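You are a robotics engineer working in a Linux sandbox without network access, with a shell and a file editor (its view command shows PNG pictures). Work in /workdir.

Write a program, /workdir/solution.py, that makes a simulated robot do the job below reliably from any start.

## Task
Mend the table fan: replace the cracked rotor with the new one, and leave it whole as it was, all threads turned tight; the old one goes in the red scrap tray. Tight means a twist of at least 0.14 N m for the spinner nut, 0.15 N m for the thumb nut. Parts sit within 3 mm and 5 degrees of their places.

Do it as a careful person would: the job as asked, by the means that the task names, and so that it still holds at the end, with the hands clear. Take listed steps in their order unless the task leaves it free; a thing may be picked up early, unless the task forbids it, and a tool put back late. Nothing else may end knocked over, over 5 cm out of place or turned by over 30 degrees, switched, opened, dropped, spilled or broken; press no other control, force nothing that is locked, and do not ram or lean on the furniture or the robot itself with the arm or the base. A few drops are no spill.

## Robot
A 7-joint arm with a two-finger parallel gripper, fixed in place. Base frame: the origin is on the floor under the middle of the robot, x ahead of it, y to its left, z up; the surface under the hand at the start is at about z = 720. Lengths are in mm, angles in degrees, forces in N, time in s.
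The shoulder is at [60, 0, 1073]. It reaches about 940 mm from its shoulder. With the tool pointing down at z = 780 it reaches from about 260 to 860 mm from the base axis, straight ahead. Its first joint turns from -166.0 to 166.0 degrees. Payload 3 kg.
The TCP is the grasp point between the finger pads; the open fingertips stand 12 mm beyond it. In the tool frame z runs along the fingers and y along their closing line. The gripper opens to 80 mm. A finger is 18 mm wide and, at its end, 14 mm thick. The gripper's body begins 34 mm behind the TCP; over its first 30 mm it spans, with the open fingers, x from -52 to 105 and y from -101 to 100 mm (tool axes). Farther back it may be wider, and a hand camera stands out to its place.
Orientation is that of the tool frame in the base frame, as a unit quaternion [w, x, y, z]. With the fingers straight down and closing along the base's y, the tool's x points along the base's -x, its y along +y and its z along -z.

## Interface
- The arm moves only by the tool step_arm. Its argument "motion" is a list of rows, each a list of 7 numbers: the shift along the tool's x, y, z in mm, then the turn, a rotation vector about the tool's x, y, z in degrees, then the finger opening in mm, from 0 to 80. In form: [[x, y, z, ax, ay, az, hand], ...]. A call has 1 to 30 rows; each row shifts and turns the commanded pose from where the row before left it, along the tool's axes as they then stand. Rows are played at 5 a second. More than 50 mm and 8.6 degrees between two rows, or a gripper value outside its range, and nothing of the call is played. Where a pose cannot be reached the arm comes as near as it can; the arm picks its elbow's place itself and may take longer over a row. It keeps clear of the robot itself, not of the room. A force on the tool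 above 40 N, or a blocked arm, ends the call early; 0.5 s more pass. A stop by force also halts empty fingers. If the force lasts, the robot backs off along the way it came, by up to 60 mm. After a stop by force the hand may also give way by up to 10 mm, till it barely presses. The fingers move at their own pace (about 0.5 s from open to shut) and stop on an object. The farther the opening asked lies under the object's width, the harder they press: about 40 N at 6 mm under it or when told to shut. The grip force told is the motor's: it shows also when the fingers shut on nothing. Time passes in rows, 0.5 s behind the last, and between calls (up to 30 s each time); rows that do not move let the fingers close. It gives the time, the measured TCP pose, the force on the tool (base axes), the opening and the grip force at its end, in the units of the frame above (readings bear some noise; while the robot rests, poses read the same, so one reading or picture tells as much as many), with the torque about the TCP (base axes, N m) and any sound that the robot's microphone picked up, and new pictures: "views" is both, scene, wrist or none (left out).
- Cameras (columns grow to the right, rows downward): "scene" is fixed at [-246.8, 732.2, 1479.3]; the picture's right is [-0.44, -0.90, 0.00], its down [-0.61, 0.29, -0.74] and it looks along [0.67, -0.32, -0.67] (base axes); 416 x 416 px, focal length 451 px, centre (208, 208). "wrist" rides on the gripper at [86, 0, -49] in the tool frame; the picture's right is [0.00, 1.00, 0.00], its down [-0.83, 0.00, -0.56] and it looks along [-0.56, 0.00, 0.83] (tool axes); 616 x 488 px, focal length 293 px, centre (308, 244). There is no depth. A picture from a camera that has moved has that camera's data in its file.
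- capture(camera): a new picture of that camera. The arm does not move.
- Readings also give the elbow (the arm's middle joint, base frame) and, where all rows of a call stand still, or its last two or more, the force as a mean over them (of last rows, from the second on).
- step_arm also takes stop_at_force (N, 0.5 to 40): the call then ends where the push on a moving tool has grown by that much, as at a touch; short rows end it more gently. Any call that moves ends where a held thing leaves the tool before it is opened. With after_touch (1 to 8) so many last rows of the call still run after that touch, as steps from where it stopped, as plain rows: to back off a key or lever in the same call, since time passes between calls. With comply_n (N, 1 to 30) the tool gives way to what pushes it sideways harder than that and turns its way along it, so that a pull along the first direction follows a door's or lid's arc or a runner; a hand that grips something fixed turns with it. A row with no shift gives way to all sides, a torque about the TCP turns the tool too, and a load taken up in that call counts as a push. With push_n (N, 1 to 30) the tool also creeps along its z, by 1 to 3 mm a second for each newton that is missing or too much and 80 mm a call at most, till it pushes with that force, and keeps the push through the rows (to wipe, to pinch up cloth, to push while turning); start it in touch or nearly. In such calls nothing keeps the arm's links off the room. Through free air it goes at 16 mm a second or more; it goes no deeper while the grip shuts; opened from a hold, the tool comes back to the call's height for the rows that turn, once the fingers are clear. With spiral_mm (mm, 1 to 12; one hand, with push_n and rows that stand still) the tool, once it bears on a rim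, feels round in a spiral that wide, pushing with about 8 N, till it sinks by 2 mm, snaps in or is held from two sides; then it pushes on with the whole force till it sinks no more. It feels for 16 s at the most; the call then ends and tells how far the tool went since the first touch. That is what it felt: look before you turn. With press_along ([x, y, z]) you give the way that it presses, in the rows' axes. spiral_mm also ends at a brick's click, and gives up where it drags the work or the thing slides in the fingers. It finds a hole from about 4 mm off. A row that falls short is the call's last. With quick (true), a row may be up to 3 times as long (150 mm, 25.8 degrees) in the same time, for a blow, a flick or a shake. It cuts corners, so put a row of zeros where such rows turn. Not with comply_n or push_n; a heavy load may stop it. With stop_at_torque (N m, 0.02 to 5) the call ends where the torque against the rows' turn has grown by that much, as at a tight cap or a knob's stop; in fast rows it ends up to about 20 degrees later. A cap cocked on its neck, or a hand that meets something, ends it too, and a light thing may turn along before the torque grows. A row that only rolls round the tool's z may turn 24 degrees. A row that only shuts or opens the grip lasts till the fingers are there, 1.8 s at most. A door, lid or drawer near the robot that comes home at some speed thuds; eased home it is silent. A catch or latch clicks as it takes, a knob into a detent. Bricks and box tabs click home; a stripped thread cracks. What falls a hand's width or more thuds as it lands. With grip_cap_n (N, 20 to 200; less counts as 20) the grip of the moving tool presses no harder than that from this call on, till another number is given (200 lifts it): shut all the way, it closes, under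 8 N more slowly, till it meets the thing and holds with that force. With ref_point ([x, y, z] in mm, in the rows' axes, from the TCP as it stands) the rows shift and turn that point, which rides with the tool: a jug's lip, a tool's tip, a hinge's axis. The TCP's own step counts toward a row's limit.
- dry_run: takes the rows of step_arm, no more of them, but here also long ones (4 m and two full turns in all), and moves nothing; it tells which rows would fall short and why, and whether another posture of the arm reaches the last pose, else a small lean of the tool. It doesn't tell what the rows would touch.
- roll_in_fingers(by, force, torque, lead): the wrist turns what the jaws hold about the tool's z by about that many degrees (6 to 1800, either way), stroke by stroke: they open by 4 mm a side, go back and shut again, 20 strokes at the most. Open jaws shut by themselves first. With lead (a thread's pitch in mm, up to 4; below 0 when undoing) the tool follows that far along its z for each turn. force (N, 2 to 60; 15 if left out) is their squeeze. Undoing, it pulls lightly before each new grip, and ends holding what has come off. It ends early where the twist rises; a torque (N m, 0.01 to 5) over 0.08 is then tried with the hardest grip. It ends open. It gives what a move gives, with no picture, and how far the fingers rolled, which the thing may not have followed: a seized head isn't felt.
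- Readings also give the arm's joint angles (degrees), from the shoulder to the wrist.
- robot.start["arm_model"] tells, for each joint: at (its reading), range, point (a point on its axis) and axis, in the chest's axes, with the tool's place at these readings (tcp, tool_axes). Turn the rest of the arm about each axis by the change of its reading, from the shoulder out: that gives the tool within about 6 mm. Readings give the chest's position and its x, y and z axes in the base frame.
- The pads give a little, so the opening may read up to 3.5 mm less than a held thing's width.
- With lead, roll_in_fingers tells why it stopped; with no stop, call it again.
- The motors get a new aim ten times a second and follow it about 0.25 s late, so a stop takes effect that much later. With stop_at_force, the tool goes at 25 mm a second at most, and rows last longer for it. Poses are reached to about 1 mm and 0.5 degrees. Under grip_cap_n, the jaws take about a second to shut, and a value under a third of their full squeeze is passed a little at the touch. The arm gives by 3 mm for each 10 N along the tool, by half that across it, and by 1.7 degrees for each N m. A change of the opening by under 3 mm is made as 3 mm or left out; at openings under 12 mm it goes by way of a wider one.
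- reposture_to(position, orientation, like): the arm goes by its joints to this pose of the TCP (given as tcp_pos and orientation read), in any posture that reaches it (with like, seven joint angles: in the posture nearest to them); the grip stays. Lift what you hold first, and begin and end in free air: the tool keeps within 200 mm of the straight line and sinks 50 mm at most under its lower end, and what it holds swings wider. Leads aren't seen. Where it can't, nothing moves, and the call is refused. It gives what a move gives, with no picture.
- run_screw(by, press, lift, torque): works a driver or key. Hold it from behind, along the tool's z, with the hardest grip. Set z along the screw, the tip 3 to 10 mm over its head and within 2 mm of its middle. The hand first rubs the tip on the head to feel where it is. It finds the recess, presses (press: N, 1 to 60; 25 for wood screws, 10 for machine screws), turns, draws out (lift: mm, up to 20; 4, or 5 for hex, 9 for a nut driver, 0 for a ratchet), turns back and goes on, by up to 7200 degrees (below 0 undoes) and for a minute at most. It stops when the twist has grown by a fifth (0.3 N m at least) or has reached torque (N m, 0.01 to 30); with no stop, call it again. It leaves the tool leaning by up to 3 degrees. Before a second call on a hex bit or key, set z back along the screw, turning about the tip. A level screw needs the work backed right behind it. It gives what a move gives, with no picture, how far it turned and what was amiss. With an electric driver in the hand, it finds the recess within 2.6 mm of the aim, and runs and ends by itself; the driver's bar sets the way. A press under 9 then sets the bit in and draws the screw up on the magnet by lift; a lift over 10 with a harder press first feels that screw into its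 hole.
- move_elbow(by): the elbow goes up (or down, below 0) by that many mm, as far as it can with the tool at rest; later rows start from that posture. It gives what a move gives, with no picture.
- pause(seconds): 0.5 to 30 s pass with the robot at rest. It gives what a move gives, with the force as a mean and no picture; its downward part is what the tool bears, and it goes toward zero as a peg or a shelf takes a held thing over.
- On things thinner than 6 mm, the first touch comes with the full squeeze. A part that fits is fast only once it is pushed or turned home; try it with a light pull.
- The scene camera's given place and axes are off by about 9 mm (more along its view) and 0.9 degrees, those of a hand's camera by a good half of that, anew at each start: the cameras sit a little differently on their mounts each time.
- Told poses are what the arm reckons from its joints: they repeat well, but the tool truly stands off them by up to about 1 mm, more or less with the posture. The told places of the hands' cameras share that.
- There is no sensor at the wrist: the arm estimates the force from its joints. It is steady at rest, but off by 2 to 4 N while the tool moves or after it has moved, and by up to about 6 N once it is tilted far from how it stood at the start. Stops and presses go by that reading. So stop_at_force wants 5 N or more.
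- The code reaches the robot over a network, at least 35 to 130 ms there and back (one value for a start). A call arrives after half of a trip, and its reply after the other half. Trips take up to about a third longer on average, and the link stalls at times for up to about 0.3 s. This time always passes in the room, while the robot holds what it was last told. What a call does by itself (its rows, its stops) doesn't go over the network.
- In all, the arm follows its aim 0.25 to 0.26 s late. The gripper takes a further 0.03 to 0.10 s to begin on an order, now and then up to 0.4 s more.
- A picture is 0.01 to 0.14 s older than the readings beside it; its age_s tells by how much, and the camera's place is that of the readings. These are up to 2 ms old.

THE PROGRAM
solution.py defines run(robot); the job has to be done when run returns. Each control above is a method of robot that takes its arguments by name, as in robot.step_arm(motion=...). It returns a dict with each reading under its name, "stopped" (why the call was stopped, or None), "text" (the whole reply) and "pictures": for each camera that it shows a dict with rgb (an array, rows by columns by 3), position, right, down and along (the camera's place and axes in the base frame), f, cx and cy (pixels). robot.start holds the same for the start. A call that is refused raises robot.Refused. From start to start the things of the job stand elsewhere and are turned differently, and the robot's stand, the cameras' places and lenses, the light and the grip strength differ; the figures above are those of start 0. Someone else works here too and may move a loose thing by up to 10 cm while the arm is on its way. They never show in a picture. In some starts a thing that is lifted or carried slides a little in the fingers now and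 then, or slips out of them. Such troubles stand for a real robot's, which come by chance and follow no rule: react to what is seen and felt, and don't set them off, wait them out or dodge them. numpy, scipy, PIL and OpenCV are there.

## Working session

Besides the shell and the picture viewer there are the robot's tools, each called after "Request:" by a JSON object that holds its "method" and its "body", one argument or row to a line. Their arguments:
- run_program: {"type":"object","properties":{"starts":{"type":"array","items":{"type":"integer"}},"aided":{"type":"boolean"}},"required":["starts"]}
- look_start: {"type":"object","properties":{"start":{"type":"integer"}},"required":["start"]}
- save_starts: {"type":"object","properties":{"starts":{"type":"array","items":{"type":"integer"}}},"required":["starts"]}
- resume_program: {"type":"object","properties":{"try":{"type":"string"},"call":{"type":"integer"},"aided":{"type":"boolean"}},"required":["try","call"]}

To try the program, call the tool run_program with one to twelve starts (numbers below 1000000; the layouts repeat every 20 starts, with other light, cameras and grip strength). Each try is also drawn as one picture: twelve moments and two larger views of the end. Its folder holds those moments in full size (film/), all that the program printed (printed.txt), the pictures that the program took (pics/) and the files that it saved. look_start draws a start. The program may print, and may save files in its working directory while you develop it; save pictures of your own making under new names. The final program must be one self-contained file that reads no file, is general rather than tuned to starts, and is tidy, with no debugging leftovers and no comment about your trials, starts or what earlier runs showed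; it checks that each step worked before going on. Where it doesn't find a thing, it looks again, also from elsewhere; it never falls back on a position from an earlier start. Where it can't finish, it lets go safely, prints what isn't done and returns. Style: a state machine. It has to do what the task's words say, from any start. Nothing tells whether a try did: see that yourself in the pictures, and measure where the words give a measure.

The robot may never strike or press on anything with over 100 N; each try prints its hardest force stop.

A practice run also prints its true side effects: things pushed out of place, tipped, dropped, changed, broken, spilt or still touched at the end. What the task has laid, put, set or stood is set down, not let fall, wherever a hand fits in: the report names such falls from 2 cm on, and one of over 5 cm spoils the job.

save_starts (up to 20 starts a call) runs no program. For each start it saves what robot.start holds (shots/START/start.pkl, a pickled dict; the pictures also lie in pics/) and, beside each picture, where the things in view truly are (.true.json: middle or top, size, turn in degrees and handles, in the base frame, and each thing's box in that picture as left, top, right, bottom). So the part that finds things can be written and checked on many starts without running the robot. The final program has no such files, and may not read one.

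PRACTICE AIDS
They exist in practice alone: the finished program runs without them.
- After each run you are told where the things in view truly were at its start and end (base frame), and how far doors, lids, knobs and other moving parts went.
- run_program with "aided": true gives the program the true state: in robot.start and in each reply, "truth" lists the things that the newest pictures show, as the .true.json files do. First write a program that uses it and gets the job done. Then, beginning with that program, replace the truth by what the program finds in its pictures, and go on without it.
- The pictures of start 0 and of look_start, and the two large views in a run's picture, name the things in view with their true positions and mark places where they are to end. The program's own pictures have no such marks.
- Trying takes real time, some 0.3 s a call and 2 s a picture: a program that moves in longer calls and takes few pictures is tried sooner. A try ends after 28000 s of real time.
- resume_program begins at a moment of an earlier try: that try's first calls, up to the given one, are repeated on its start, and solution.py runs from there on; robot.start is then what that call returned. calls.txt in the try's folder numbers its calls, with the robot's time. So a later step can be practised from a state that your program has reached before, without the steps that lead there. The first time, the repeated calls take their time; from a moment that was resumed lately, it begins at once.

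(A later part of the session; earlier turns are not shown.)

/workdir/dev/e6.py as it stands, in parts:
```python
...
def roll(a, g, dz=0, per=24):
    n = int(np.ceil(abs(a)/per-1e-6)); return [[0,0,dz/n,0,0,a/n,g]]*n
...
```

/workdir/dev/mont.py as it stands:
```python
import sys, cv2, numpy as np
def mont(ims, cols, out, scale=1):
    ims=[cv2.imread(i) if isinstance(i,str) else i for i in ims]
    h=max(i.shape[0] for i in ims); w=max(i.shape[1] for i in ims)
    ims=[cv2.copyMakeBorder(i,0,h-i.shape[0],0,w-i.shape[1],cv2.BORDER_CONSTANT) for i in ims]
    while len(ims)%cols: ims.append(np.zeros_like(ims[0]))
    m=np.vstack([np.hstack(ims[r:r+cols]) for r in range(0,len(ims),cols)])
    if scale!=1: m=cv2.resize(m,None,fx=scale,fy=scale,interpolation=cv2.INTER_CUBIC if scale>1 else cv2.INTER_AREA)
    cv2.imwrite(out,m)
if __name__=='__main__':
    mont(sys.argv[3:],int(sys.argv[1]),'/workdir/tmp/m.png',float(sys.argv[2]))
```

```bash
cd /workdir; R=runs/007_start7; python3 dev/mont.py 3 0.8 $R/x_cal0.png $R/x_cal1.png $R/x_cal3.png $R/x_pre0.png $R/x_lift0.png $R/x_put_nut0.png $R/x_nonuts.png $R/x_knob.png $R/x_gup.png; cat shots/7/pics/*wrist.true.json | head -150
```

```text
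{"time_s": 0.0, "things": [{"name": "new rotor", "centre": [56.0, 686.0, 739.0], "size": [166.0, 165.0, 38.0], "yaw": -171.0, "tilt": 0, "foot_top_z": [720.0, 758.0], "handles": [[58.0, 690.0, 751.0]]}, {"name": "front grille", "centre": [316.0, 415.0, 875.0], "size": [219.0, 227.0, 40.0], "yaw": -45.0, "tilt": 0, "foot_top_z": [855.0, 895.0], "handles": [[308.0, 407.0, 887.0]], "box": [242, 0, 526, 209]}, {"name": "spinner nut", "centre": [308.0, 407.0, 856.0], "size": [32.0, 32.0, 19.0], "yaw": -45.0, "tilt": 0, "foot_top_z": [846.0, 865.0]}, {"name": "thumb nut", "centre": [388.0, 487.0, 867.0], "size": [23.0, 23.0, 16.0], "yaw": -45.0, "tilt": 0, "foot_top_z": [859.0, 875.0], "box": [448, 178, 479, 206]}, {"name": "thumb nut", "centre": [197.0, 436.0, 867.0], "size": [23.0, 23.0, 16.0], "yaw": -45.0, "tilt": 0, "foot_top_z": [859.0, 875.0]}, {"name": "thumb nut", "centre": [337.0, 296.0, 867.0], "size": [23.0, 23.0, 16.0], "yaw": -45.0, "tilt": 0, "foot_top_z": [859.0, 875.0], "box": [234, 120, 265, 152]}, {"name": "cracked rotor", "centre": [312.0, 408.0, 827.0], "size": [166.0, 165.0, 38.0], "yaw": -45.0, "tilt": 0, "foot_top_z": [808.0, 846.0], "handles": [[308.0, 407.0, 839.0]], "box": [281, 0, 477, 172]}, {"name": "fan scrap", "top": [494.0, 199.0, 724.0], "size": [214.0, 214.0], "yaw": -28.0}, {"name": "teal table fan", "centre": [316.0, 415.0, 794.0], "size": [238.0, 226.0, 148.0], "yaw": -45.0, "tilt": 0, "foot_top_z": [720.0, 868.0], "box": [237, 0, 509, 199]}, {"name": "red scrap tray", "centre": [494.0, 199.0, 737.0], "size": [220.0, 220.0, 35.0], "yaw": -28.0, "tilt": 0, "foot_top_z": [720.0, 755.0], "box": [117, 118, 307, 299]}, {"name": "leaflet", "centre": [554.0, 614.0, 853.0], "size": [420.0, 193.0, 265.0], "yaw": -45.0, "tilt": 0, "foot_top_z": [720.0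, 985.0], "box": [338, 104, 616, 485]}]}
```

View /workdir/tmp/m.png

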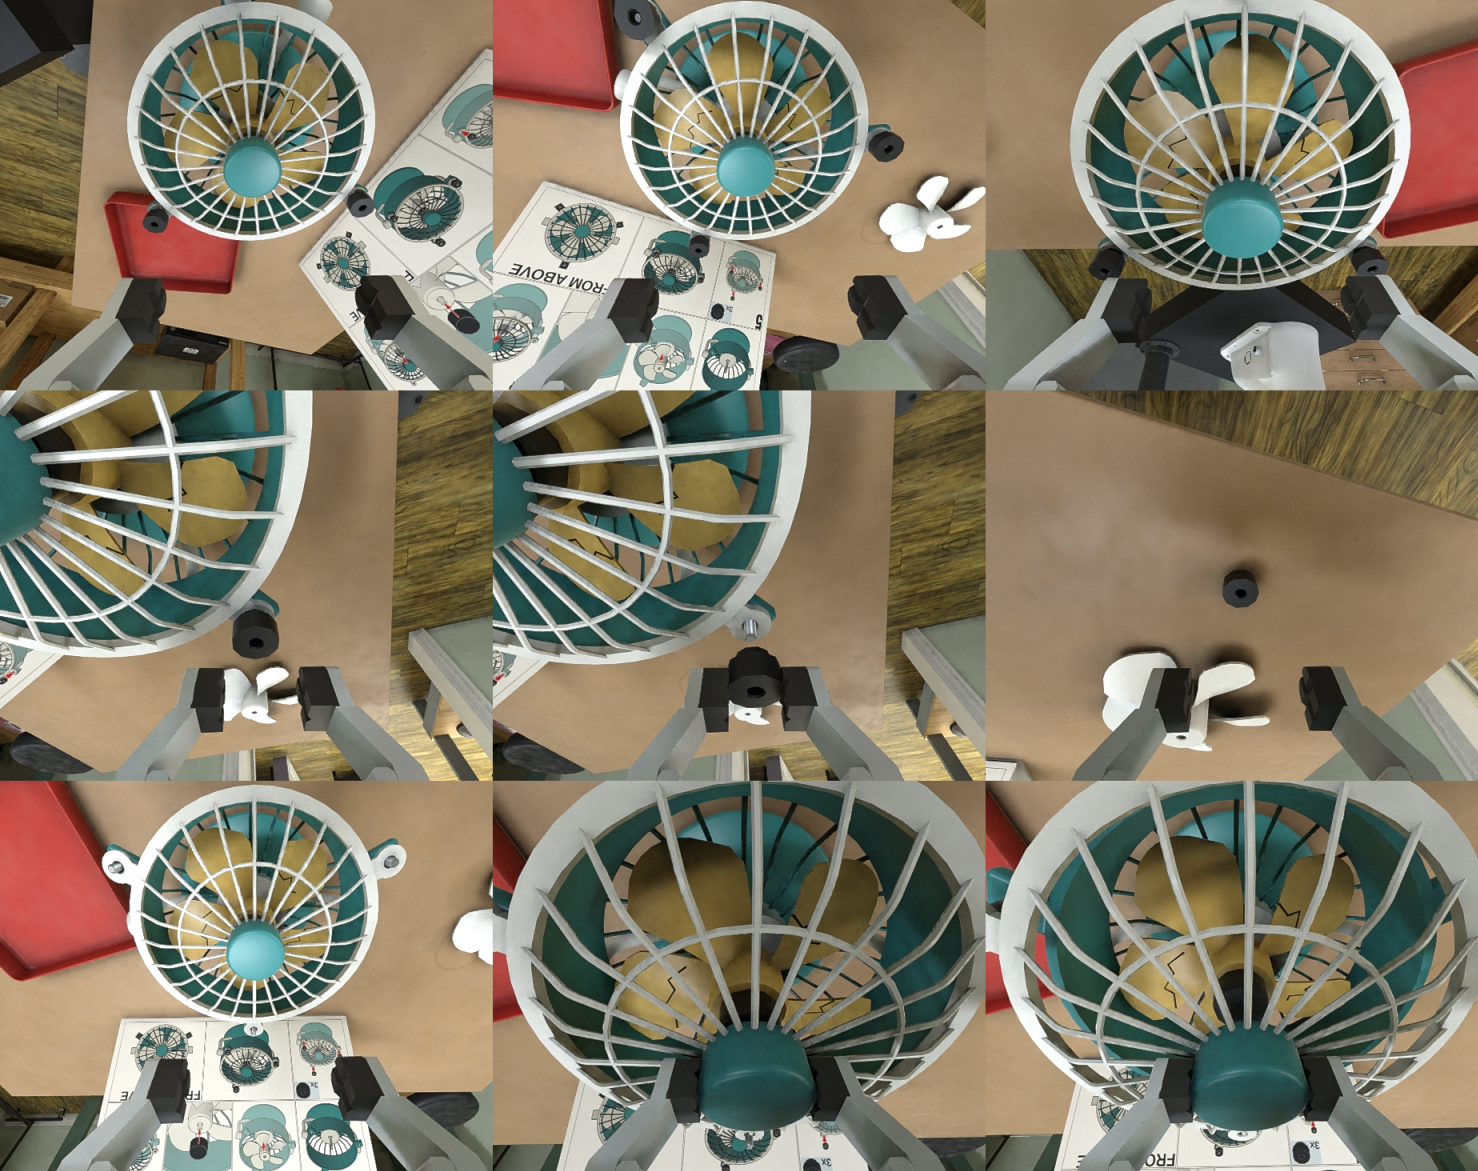

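```bash
cd /workdir; R=runs/007_start7; python3 dev/mont.py 3 0.8 $R/x_open0.png $R/x_open2.png $R/x_splift.png $R/x_old1.png $R/x_shaft0.png $R/x_shaft2.png $R/x_new1.png $R/x_above_new.png $R/x_above_spinner.png $R/x_gfetch1.png $R/x_above2_grille.png $R/x_gon.png
```

```text
(no output)
```

View /workdir/tmp/m.png

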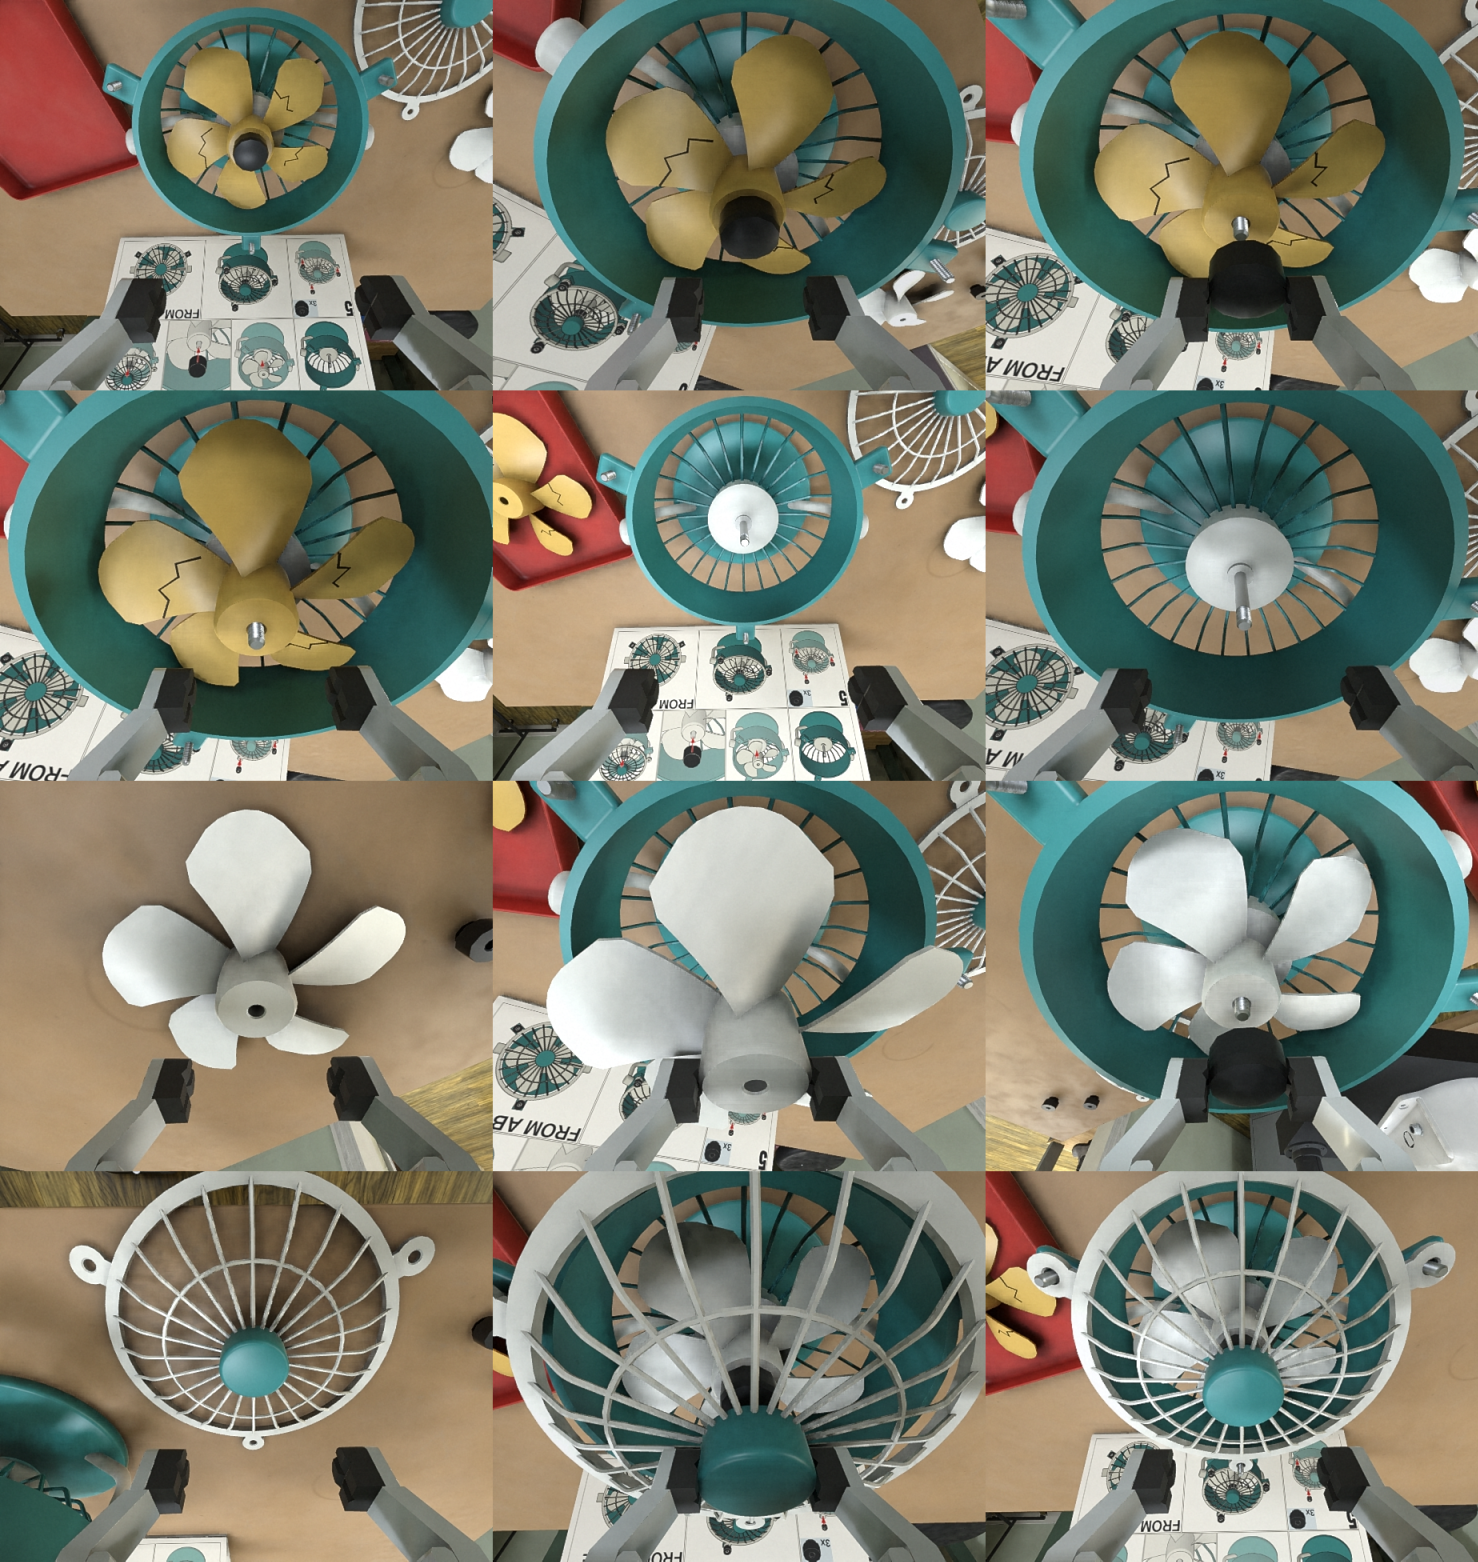

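```bash
cd /workdir; cat > tmp/z.py <<'E'
import cv2,sys; sys.path.insert(0,'dev')
from mont import mont
def crop(f,x,y,w=160,h=160,k=3,gam=.6):
    im=cv2.imread(f)[y:y+h,x:x+w]; im=(255*(im/255.)**gam).astype('uint8'); return cv2.resize(im,None,fx=k,fy=k,interpolation=cv2.INTER_CUBIC)
A='runs/007_start7/x_';B='runs/007_start13/x_'
mont([crop(A+'off0.png',245,290),crop(A+'lift0.png',245,255),crop(B+'above_nut1.png',230,245),crop(A+'spoff.png',245,280),crop(A+'above_spinner.png',245,245),crop(A+'above_new.png',245,280)],3,'tmp/m.png')
E
python3 tmp/z.py; python3 -c "
import pickle;s=pickle.load(open('/workdir/shots/0/start.pkl','rb'));print(s['arm_model']);print(s.keys())"
```

```text
{'at': [47.3, -17.29, 0.14, 139.15, 0.03, 58.15, 47.39], 'range': [[-164.0, 164.0], [-99.0, 99.0], [-164.0, 164.0], [6.0, 174.0], [-164.0, 164.0], [-33.0, 179.0], [-209.0, 119.0]], 'point': [[60.0, 0.0, 0.0], [60.0, 0.0, 0.0], [-3.7, -69.0, 301.7], [49.6, -11.0, 326.2], [299.7, 261.2, 193.6], [299.7, 261.2, 193.6], [359.3, 326.0, 86.5]], 'axis': [[0.0, 0.0, 1.0], [-0.7349, 0.6782, 0.0], [-0.2015, -0.2184, 0.9548], [-0.7365, 0.6764, -0.0007], [0.5747, 0.6252, -0.528], [-0.7363, 0.6766, -0.0003], [0.0, -0.0005, -1.0]], 'slides': [False, False, False, False, False, False, False], 'tcp': [359.3, 325.9, -13.5], 'tool_axes': [[-1.0, -0.0005, 0.0], [-0.0005, 1.0, -0.0005], [0.0, -0.0005, -1.0]]}
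dict_keys(['stopped', 'text', 'time_s', 'tcp_pos', 'orientation', 'wrist_force', 'wrist_torque', 'gripper_width', 'finger_force', 'joint angles', 'elbow', 'chest position', 'chest axes', 'pictures', 'arm_model'])
```

View /workdir/tmp/m.png

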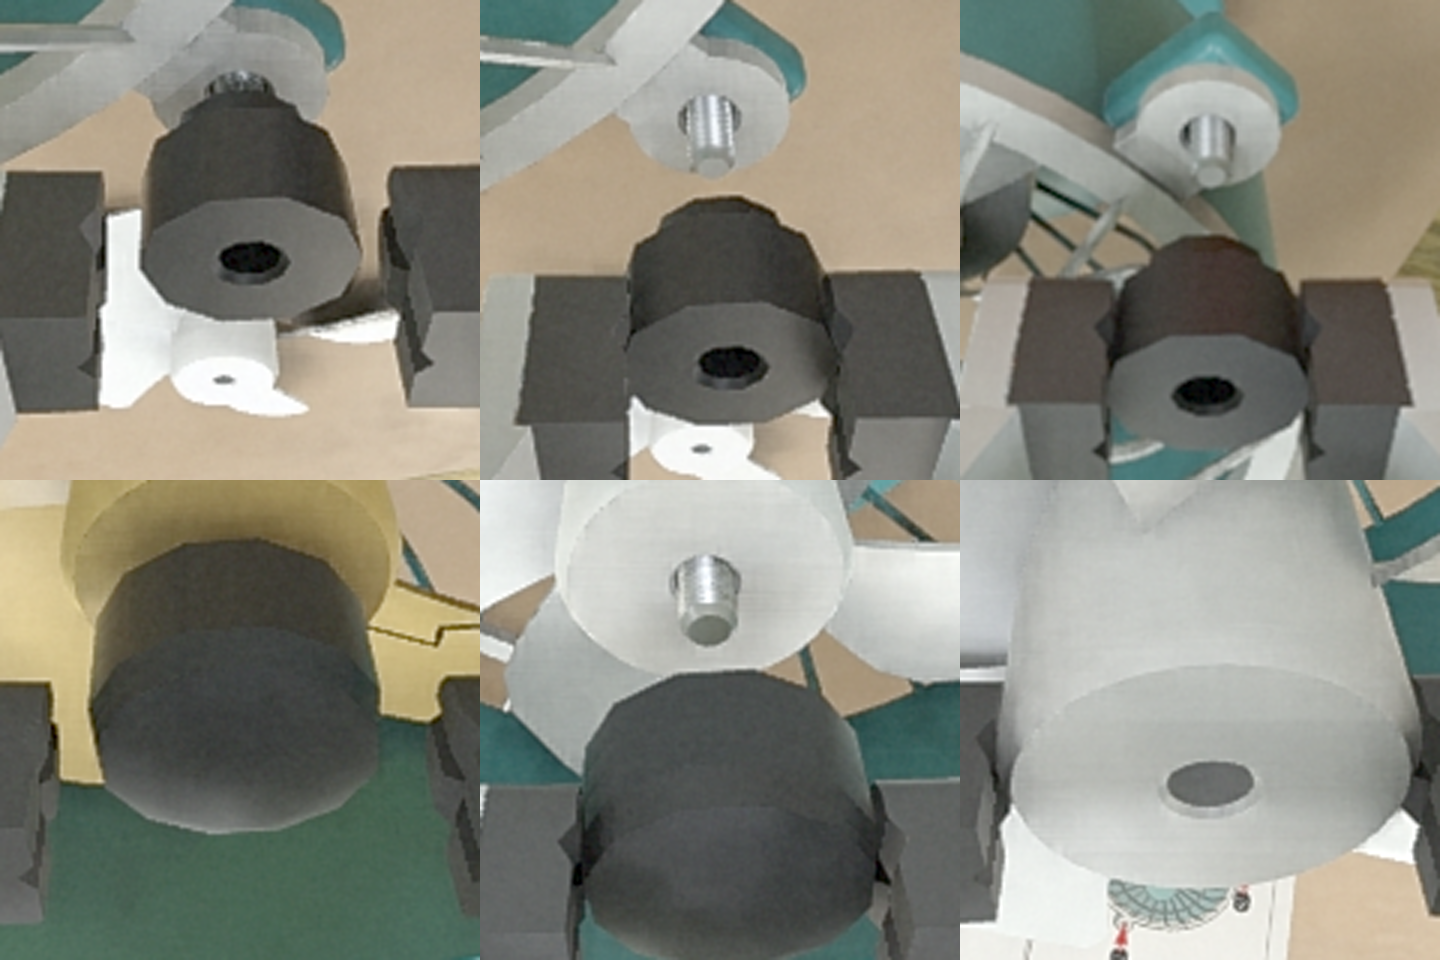

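```bash
cd /workdir; cat > dev/v0.py <<'E'
import numpy as np, cv2, pickle, glob
from scipy.spatial.transform import Rotation as Rot
from scipy.optimize import least_squares
from scipy.ndimage import map_coordinates
CUES={'white':(0,.3,.7),'dark':(-.33,-.34,-.33),'teal':(-1,.5,.5),'light':(.33,.34,.33),'red':(.7,-.7,0)}
def unit(v): return v/np.maximum(np.linalg.norm(v,axis=-1,keepdims=True),1e-9)
def axes_of(pose): return Rot.from_rotvec([pose[3],pose[4],0],degrees=True).as_matrix()@Rot.from_euler('z',pose[5],degrees=True).as_matrix()
class View:
    def __init__(s,f,q=np.zeros(6)):
        v=pickle.load(open(f,'rb')); p=v['pic']; s.rgb=p['rgb']; s.f=p['f']; s.c=np.array([p['cx'],p['cy']])-.5
        s.C0=np.array(p['position']); s.M0=np.array([p['right'],p['down'],p['along']]).T; s.p=v['p']; s.R=v['R']; s.g=v['g']; s.set(q); s.name=f.split('/')[-1]; s.truth=v['truth']
        s.im=cv2.GaussianBlur(s.rgb.astype(np.float32),(0,0),.7); s.cues={}
        s.free=np.ones(s.rgb.shape[:2],np.uint8)
    def set(s,q):
        s.C=s.C0+s.M0@q[:3]; s.M=s.M0@Rot.from_rotvec(q[3:6],degrees=True).as_matrix()
    def proj(s,P):
        x=(np.asarray(P,float)-s.C)@s.M; return x[...,:2]/np.maximum(x[...,2:],1)*s.f+s.c
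    def ray(s,uv):
        uv=np.asarray(uv,float); return np.concatenate([(uv-s.c)/s.f,np.ones(uv.shape[:-1]+(1,))],-1)@s.M.T
    def plane(s,uv,z):
        d=s.ray(uv); return s.C+d*((z-s.C[2])/d[...,2:])
    def rect(s,c,z,half,res):
        a=np.arange(-half,half+res/2,res); X,Y=np.meshgrid(c[0]+a,c[1]-a)
        uv=s.proj(np.dstack([X,Y,np.full_like(X,z)])).astype(np.float32)
        return cv2.remap(s.rgb,uv[...,0],uv[...,1],cv2.INTER_CUBIC)
    def cue(s,n):
        if n not in s.cues: s.cues[n]=s.im@np.array(CUES[n],np.float32)
        return s.cues[n]
def draw(v,pts,box=None,k=3,gam=.7):
    im=cv2.resize((255*(v.rgb[:,:,::-1]/255.)**gam).astype('uint8'),None,fx=k,fy=k,interpolation=cv2.INTER_CUBIC)
    for U,col in pts:
        for u in U: cv2.circle(im,tuple(np.round(((u+.5)*k-.5)*16).astype(int).tolist()),16,col,-1,cv2.LINE_AA,4)
    if box: im=im[box[1]*k:box[3]*k,box[0]*k:box[2]*k]
    return im
E
cat > tmp/f.py <<'E'
import sys; sys.path.insert(0,'dev')
from v0 import *; from mont import mont
q=np.r_[-6.62,0.04,3.29,0.038,0.341,0.574]
ims=[]
for n in ['g80','g20']:
    v=View(f'runs/004_start7/x_{n}.pkl',q); pts=[]
    for sg in (1,-1):
        h=v.g/2
        B=np.array([[x,sg*(h+y),z] for x,y,z in [(9,0,12),(9,14,12),(-9,0,12),(-9,0,-8),(9,0,-8),(-9,12,-20),(11,26,-34),(-11,26,-34),(11,62,-34),(9,20,-2)]])
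        U=v.proj(v.p+B@v.R.T); H=cv2.convexHull(U.astype(np.float32))[:,0]
        pts.append((np.concatenate([np.linspace(a,b,12) for a,b in zip(H,np.roll(H,1,0))]),(0,0,255))); pts.append((U,(0,255,0)))
    ims.append(draw(v,pts,(0,320,616,488),k=3))
    print(v.g,(v.C-v.p)@v.R)
mont(ims,1,'tmp/m.png',.9)
E
python3 tmp/f.py
```

```text
80.2 [ 84.22045149  -6.04482305 -45.84479503]
20.1 [ 84.23188223  -5.88907102 -45.84412889]
```

View /workdir/tmp/m.png

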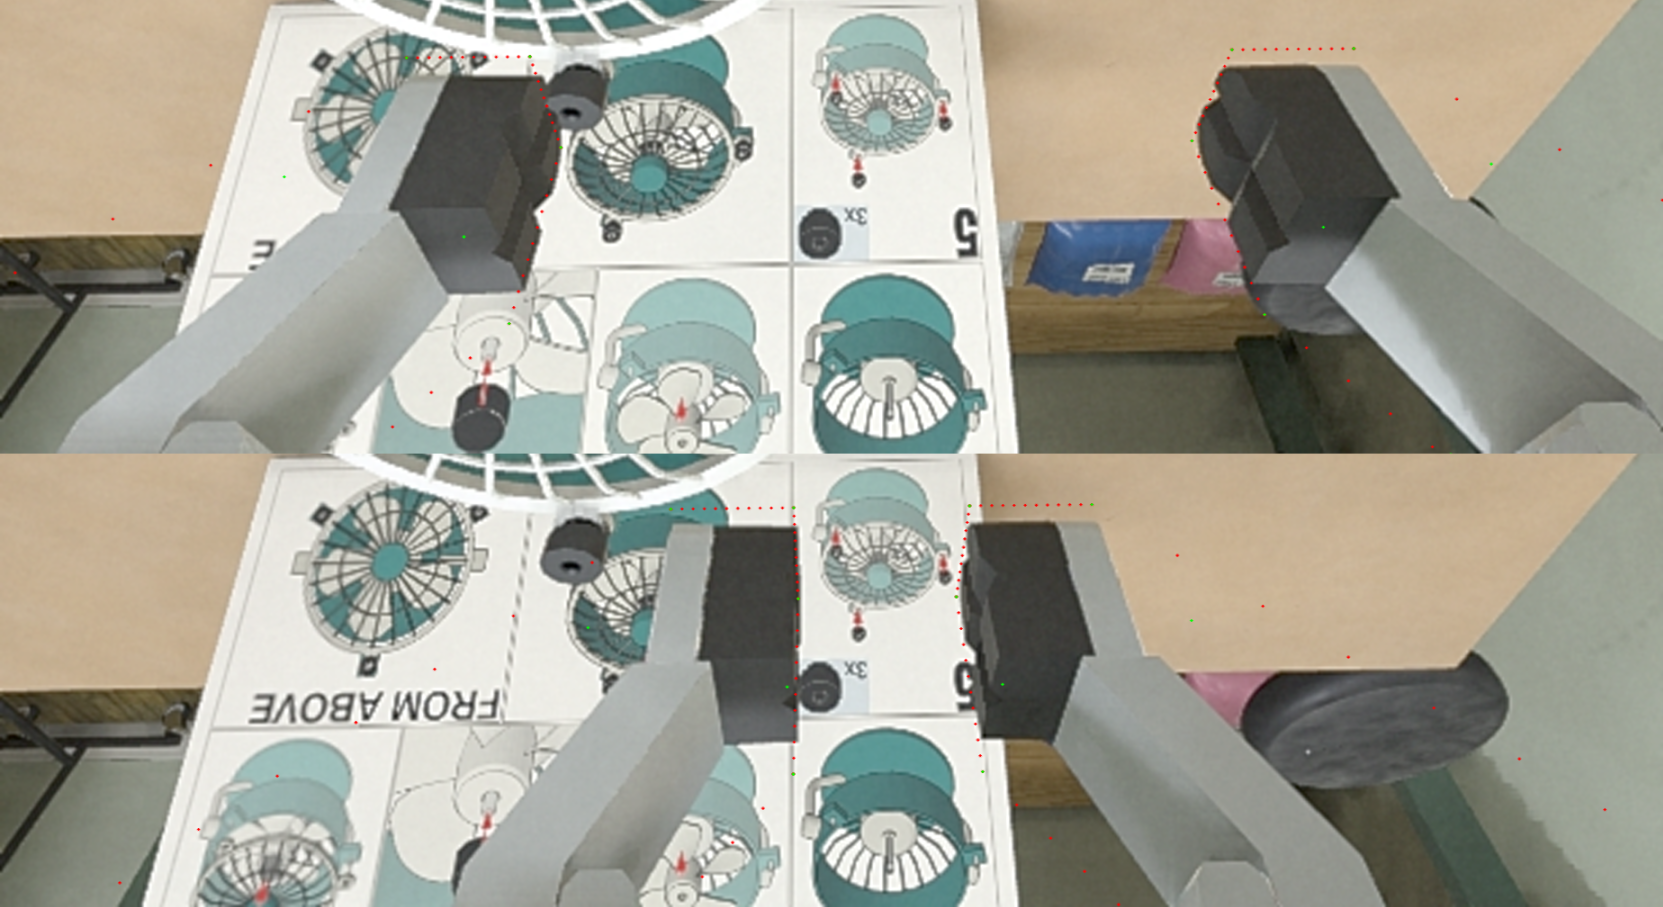

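```bash
cd /workdir; cat >> dev/v0.py <<'E'
def finger_mask(v):
    v.free[:]=1
    for sg in (1,-1):
        B=np.array([[x,sg*(v.g/2+y),z] for x,y,z in [(10,-1,11),(10,16,11),(-10,-1,11),(-10,-1,-9),(10,-1,-9),(-10,24,-34),(11,44,-34),(11,18,-8)]])
        cv2.fillConvexPoly(v.free,cv2.convexHull(np.round(v.proj(v.p+B@v.R.T)).astype(np.int32)),0)
    v.free[:3]=v.free[-3:]=0; v.free[:,:3]=v.free[:,-3:]=0
def clear(v,uv):
    h,w=v.free.shape; i=np.clip(np.round(uv).astype(int),0,[w-1,h-1]); return v.free[i[...,1],i[...,0]]>0
def radial(a):
    a=np.radians(a); return np.stack([np.cos(a),np.sin(a),0*a],-1)
UP=np.array([0,0,1.])
def arc(r,z,a,cue,sign=1,centre=(0,0,0)):
    e=radial(a); return (centre+e*np.reshape(r,(-1,1))+UP*np.reshape(z,(-1,1)), sign*np.cross(UP,e), cue)
def wall(eye,r,z0,z1,a,cue,sign=1,centre=(0,0,0)):
    e=radial(a); seen=sign*((eye-centre-r*e)*e).sum(1)>0
    return arc(r,np.where(seen,z0,z1),a,cue,sign,centre)
def rod(eye,P,T,r,cue):
    n=unit(np.cross(T,eye-P)); return (np.r_[P+r*n,P-r*n],np.r_[T,-T],cue)
def find(v,shape,pose,reach):
    A=axes_of(pose); out=[]
    for P,T,cue in shape((v.C-pose[:3])@A):
        W=pose[:3]+P@A.T; u=v.proj(W); t=unit(v.proj(W+.1*T@A.T)-u); n=np.c_[-t[:,1],t[:,0]]
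        ok=clear(v,u); P,u,n=P[ok],u[ok],n[ok]
        s=np.arange(-reach-1,reach+1.01,.5); S=u[:,None]+n[:,None]*s[:,None]
        g=map_coordinates(v.cue(cue),[S[...,1],S[...,0]],order=1,mode='nearest')
        d=g[:,:-2]-g[:,2:]; s=s[1:-1]
        peak=(d[:,1:-1]>=d[:,:-2])&(d[:,1:-1]>d[:,2:])&clear(v,S[:,2:-2])
        sc=np.where(peak,np.sqrt(np.maximum(d[:,1:-1],0))*(1-.4*(s[1:-1]/reach)**2),0); k=sc.argmax(1)+1; i=np.arange(len(k))
        a,b,c=d[i,k-1],d[i,k],d[i,k+1]; off=s[k]+.25*(a-c)/np.minimum(a-2*b+c,-1e-6)
        w=np.where(sc.max(1,initial=0)>0,np.clip((b-2)/8,0,1),0)
        out.append((P,u+n*np.clip(off,-reach,reach)[:,None],n,w))
    return [np.concatenate(x) for x in zip(*out)]
def resid(v,pose,f):
    P,e,n,w=f; return ((v.proj(pose[:3]+P@axes_of(pose).T)-e)*n).sum(1)
def robust(r,w,s): return np.sign(r)*np.sqrt(w*np.log1p((r/s)**2))
def show(v,shape,pose,box=None,k=3,reach=2):
    f=find(v,shape,pose,reach); u=v.proj(pose[:3]+f[0]@axes_of(pose).T); r=resid(v,pose,f); ok=(f[3]>.3)&(abs(r)<1)
    return draw(v,[(u[ok],(0,255,0)),(u[~ok],(0,0,255))],box,k)
E
cat > dev/k1.py <<'E'
import sys; sys.path.insert(0,'dev')
from v0 import *; from mont import mont
G=dict(ro=101.5,zo=5.8,ri=93.4,zi=0.,wr=1.2,z90=9.,z78=17.,z70=19.3,z30=21.5,rr=59.6,zr=19.5,wrr=1.2)
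def grille(G):
    def shape(eye):
        a=np.arange(0,360,3.); a=a[abs((a+60)%120-60)>8]; 
        out=[wall(eye,G['ro'],0,G['zo'],a,'white'), wall(eye,G['ri'],G['zi'],G['zo'],np.arange(24)*15+7.5,'white',-1)]
        e=radial(np.arange(24)*15.)
        for r0,r1,rs in [(90,78,(90,86,82,79)),(70,30,(70,66,54,48))]:
            z0,z1=G['z%d'%r0],G['z%d'%r1]
            for r in rs:
                z=z0+(z1-z0)*(r-r0)/(r1-r0); out.append(rod(eye,e*r+UP*z,unit(e*(r0-r1)+UP*(z0-z1)),G['wr'],'white'))
        P,T,_=arc(G['rr'],G['zr'],np.arange(24)*15+7.5,''); out.append(rod(eye,P,T,G['wrr'],'white'))
        return out
    return shape
def calib(V,pose,G,reaches=(16,10,6,3,2,1.5),q=None):
    q=np.zeros(6) if q is None else q; x=np.r_[q,pose[[0,1,5]]]
    def put(x):
        for v in V: v.set(x[:6])
        return np.r_[x[6:8],855,0,0,x[8]]
    for rg in reaches:
        p=put(x); [finger_mask(v) for v in V]
        sh=grille(G) if rg<7 else (lambda eye: grille(G)(eye)[:2])
        F=[find(v,sh,p,rg) for v in V]
        def f(x):
            p=put(x); return np.concatenate([robust(resid(v,p,f),f[3],rg/4) for v,f in zip(V,F)]+[x[:6]/[5,5,5,1,1,1],[(x[8]-pose[5])/2]])
        x=least_squares(f,x).x
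    p=put(x); r=np.concatenate([resid(v,p,f)[f[3]>.3] for v,f in zip(V,F)])
    return x[:6],p,np.median(abs(r)),len(r)
if __name__=='__main__':
  D={}
  for s in (7,13,1,9,14,17):
    V=[View(f'runs/007_start{s}/x_cal{i}.pkl') for i in range(4)]
    q,p,m,n=calib(V,np.r_[V[0].p[:2],855,0,0,45],G); D[s]=(V,q,p); print(s,np.round(q,2),np.round(p,2),V[0].p,round(m,2),n,V[0].f)
  keys=list(G)
  for it in range(3):
    E=[(v,p,find(v,grille(G),p,2)) for V,q,p in D.values() for v in V]
    def pts(G,v,p):
        A=axes_of(p); return np.concatenate([P for P,T,c in grille(G)((v.C-p[:3])@A)])
    M=[clear(v,v.proj(p[:3]+pts(G,v,p)@axes_of(p).T)) for v,p,f in E]
    def f(x):
        g=dict(zip(keys,x)); return np.concatenate([robust(resid(v,p,[pts(g,v,p)[m]]+f[1:]),f[3],.5) for (v,p,f),m in zip(E,M)])
    x=least_squares(f,[G[k] for k in keys],max_nfev=8).x; G=dict(zip(keys,np.round(x,2).tolist())); print(G)
    for s,(V,q,p) in D.items():
        q,p,m,n=calib(V,p,G,(2,1.5),q); D[s]=(V,q,p); print(s,np.round(q,2),np.round(p,2),round(m,2),n)
  V,q,p=D[7]; cv2.imwrite('tmp/m.png',show(V[3],grille(G),p,(80,0,560,380)))
E
time python3 dev/k1.py
```

```text
7 [-4.8  -0.63  3.31 -0.09 -0.25  1.13] [308.08 406.74 855.     0.     0.    44.22] [308.  406.9 999.7] 0.29 2136 292.6
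13 [-3.97 -0.17 -6.53  0.15  0.94 -1.48] [412.81 370.95 855.     0.     0.    46.24] [413.9 371.6 999.7] 0.29 2152 292.6
1 [ 2.69  2.26  8.46  0.43  0.52 -0.32] [343.08 371.57 855.     0.     0.    45.21] [343.1 370.8 999.7] 0.32 2110 292.6
9 [10.27  1.   -0.73  0.09 -1.6   1.98] [412.91 371.09 855.     0.     0.    42.71] [414.6 370.7 999.6] 0.28 2148 292.6
14 [ 0.01  0.28  6.73 -0.09 -0.83  1.44] [378.1  406.46 855.     0.     0.    43.14] [377.8 407.5 999.9] 0.34 2100 292.6
17 [ 4.29  1.83 -1.71 -0.26 -1.15  1.79] [413.64 371.13 855.     0.     0.    43.26] [ 414.7  371.5 1000.3] 0.22 2185 292.6
{'ro': 101.55, 'zo': 5.72, 'ri': 93.72, 'zi': -0.96, 'wr': 1.29, 'z90': 9.18, 'z78': 16.81, 'z70': 19.2, 'z30': 21.43, 'rr': 59.64, 'zr': 19.71, 'wrr': 1.19}
7 [-4.65 -0.63  3.26 -0.08 -0.3   1.18] [308.06 406.74 855.     0.     0.    44.15] 0.26 2136
13 [-4.38 -0.05 -6.56  0.18  1.09 -1.69] [412.79 370.94 855.     0.     0.    46.5 ] 0.25 2153
1 [ 3.    2.36  8.44  0.45  0.39 -0.1 ] [343.07 371.57 855.     0.     0.    44.96] 0.26 2109
9 [10.92  1.17 -0.72  0.12 -1.85  2.36] [412.9  371.09 855.     0.     0.    42.25] 0.23 2152
14 [ 0.83  0.41  6.7  -0.05 -1.15  1.91] [378.09 406.46 855.     0.     0.    42.57] 0.28 2105
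17 [ 4.28  1.84 -1.75 -0.25 -1.14  1.78] [413.63 371.12 855.     0.     0.    43.26] 0.23 2184
{'ro': 101.61, 'zo': 5.65, 'ri': 93.8, 'zi': -1.12, 'wr': 1.29, 'z90': 9.21, 'z78': 16.8, 'z70': 19.2, 'z30': 21.42, 'rr': 59.65, 'zr': 19.7, 'wrr': 1.19}
7 [-4.8  -0.61  3.22 -0.08 -0.24  1.1 ] [308.06 406.74 855.     0.     0.    44.25] 0.26 2139
13 [-4.38 -0.03 -6.61  0.19  1.09 -1.69] [412.78 370.94 855.     0.     0.    46.5 ] 0.25 2153
1 [ 3.16  2.4   8.42  0.46  0.33 -0.01] [343.07 371.56 855.     0.     0.    44.85] 0.25 2110
9 [10.83  1.18 -0.77  0.13 -1.82  2.31] [412.9  371.09 855.     0.     0.    42.31] 0.23 2152
14 [ 1.07  0.45  6.67 -0.03 -1.25  2.06] [378.09 406.46 855.     0.     0.    42.4 ] 0.28 2104
17 [ 4.04  1.86 -1.79 -0.24 -1.05  1.65] [413.62 371.11 855.     0.     0.    43.42] 0.23 2183
{'ro': 101.65, 'zo': 5.61, 'ri': 93.85, 'zi': -1.18, 'wr': 1.29, 'z90': 9.21, 'z78': 16.81, 'z70': 19.19, 'z30': 21.41, 'rr': 59.67, 'zr': 19.68, 'wrr': 1.19}
7 [-4.96 -0.6   3.18 -0.08 -0.18  1.02] [308.06 406.73 855.     0.     0.    44.34] 0.27 2137
13 [-4.36 -0.03 -6.65  0.19  1.08 -1.68] [412.78 370.93 855.     0.     0.    46.48] 0.25 2152
1 [3.27 2.4  8.39 0.47 0.28 0.05] [343.07 371.56 855.     0.     0.    44.77] 0.25 2112
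9 [10.73  1.17 -0.82  0.13 -1.78  2.25] [412.89 371.09 855.     0.     0.    42.38] 0.23 2152
14 [ 1.17  0.46  6.64 -0.03 -1.29  2.12] [378.09 406.46 855.     0.     0.    42.33] 0.28 2104
17 [ 3.86  1.85 -1.84 -0.24 -0.98  1.55] [413.62 371.11 855.     0.     0.    43.55] 0.23 2185
real	0m15.525s
user	0m22.538s
sys	0m0.349s
```

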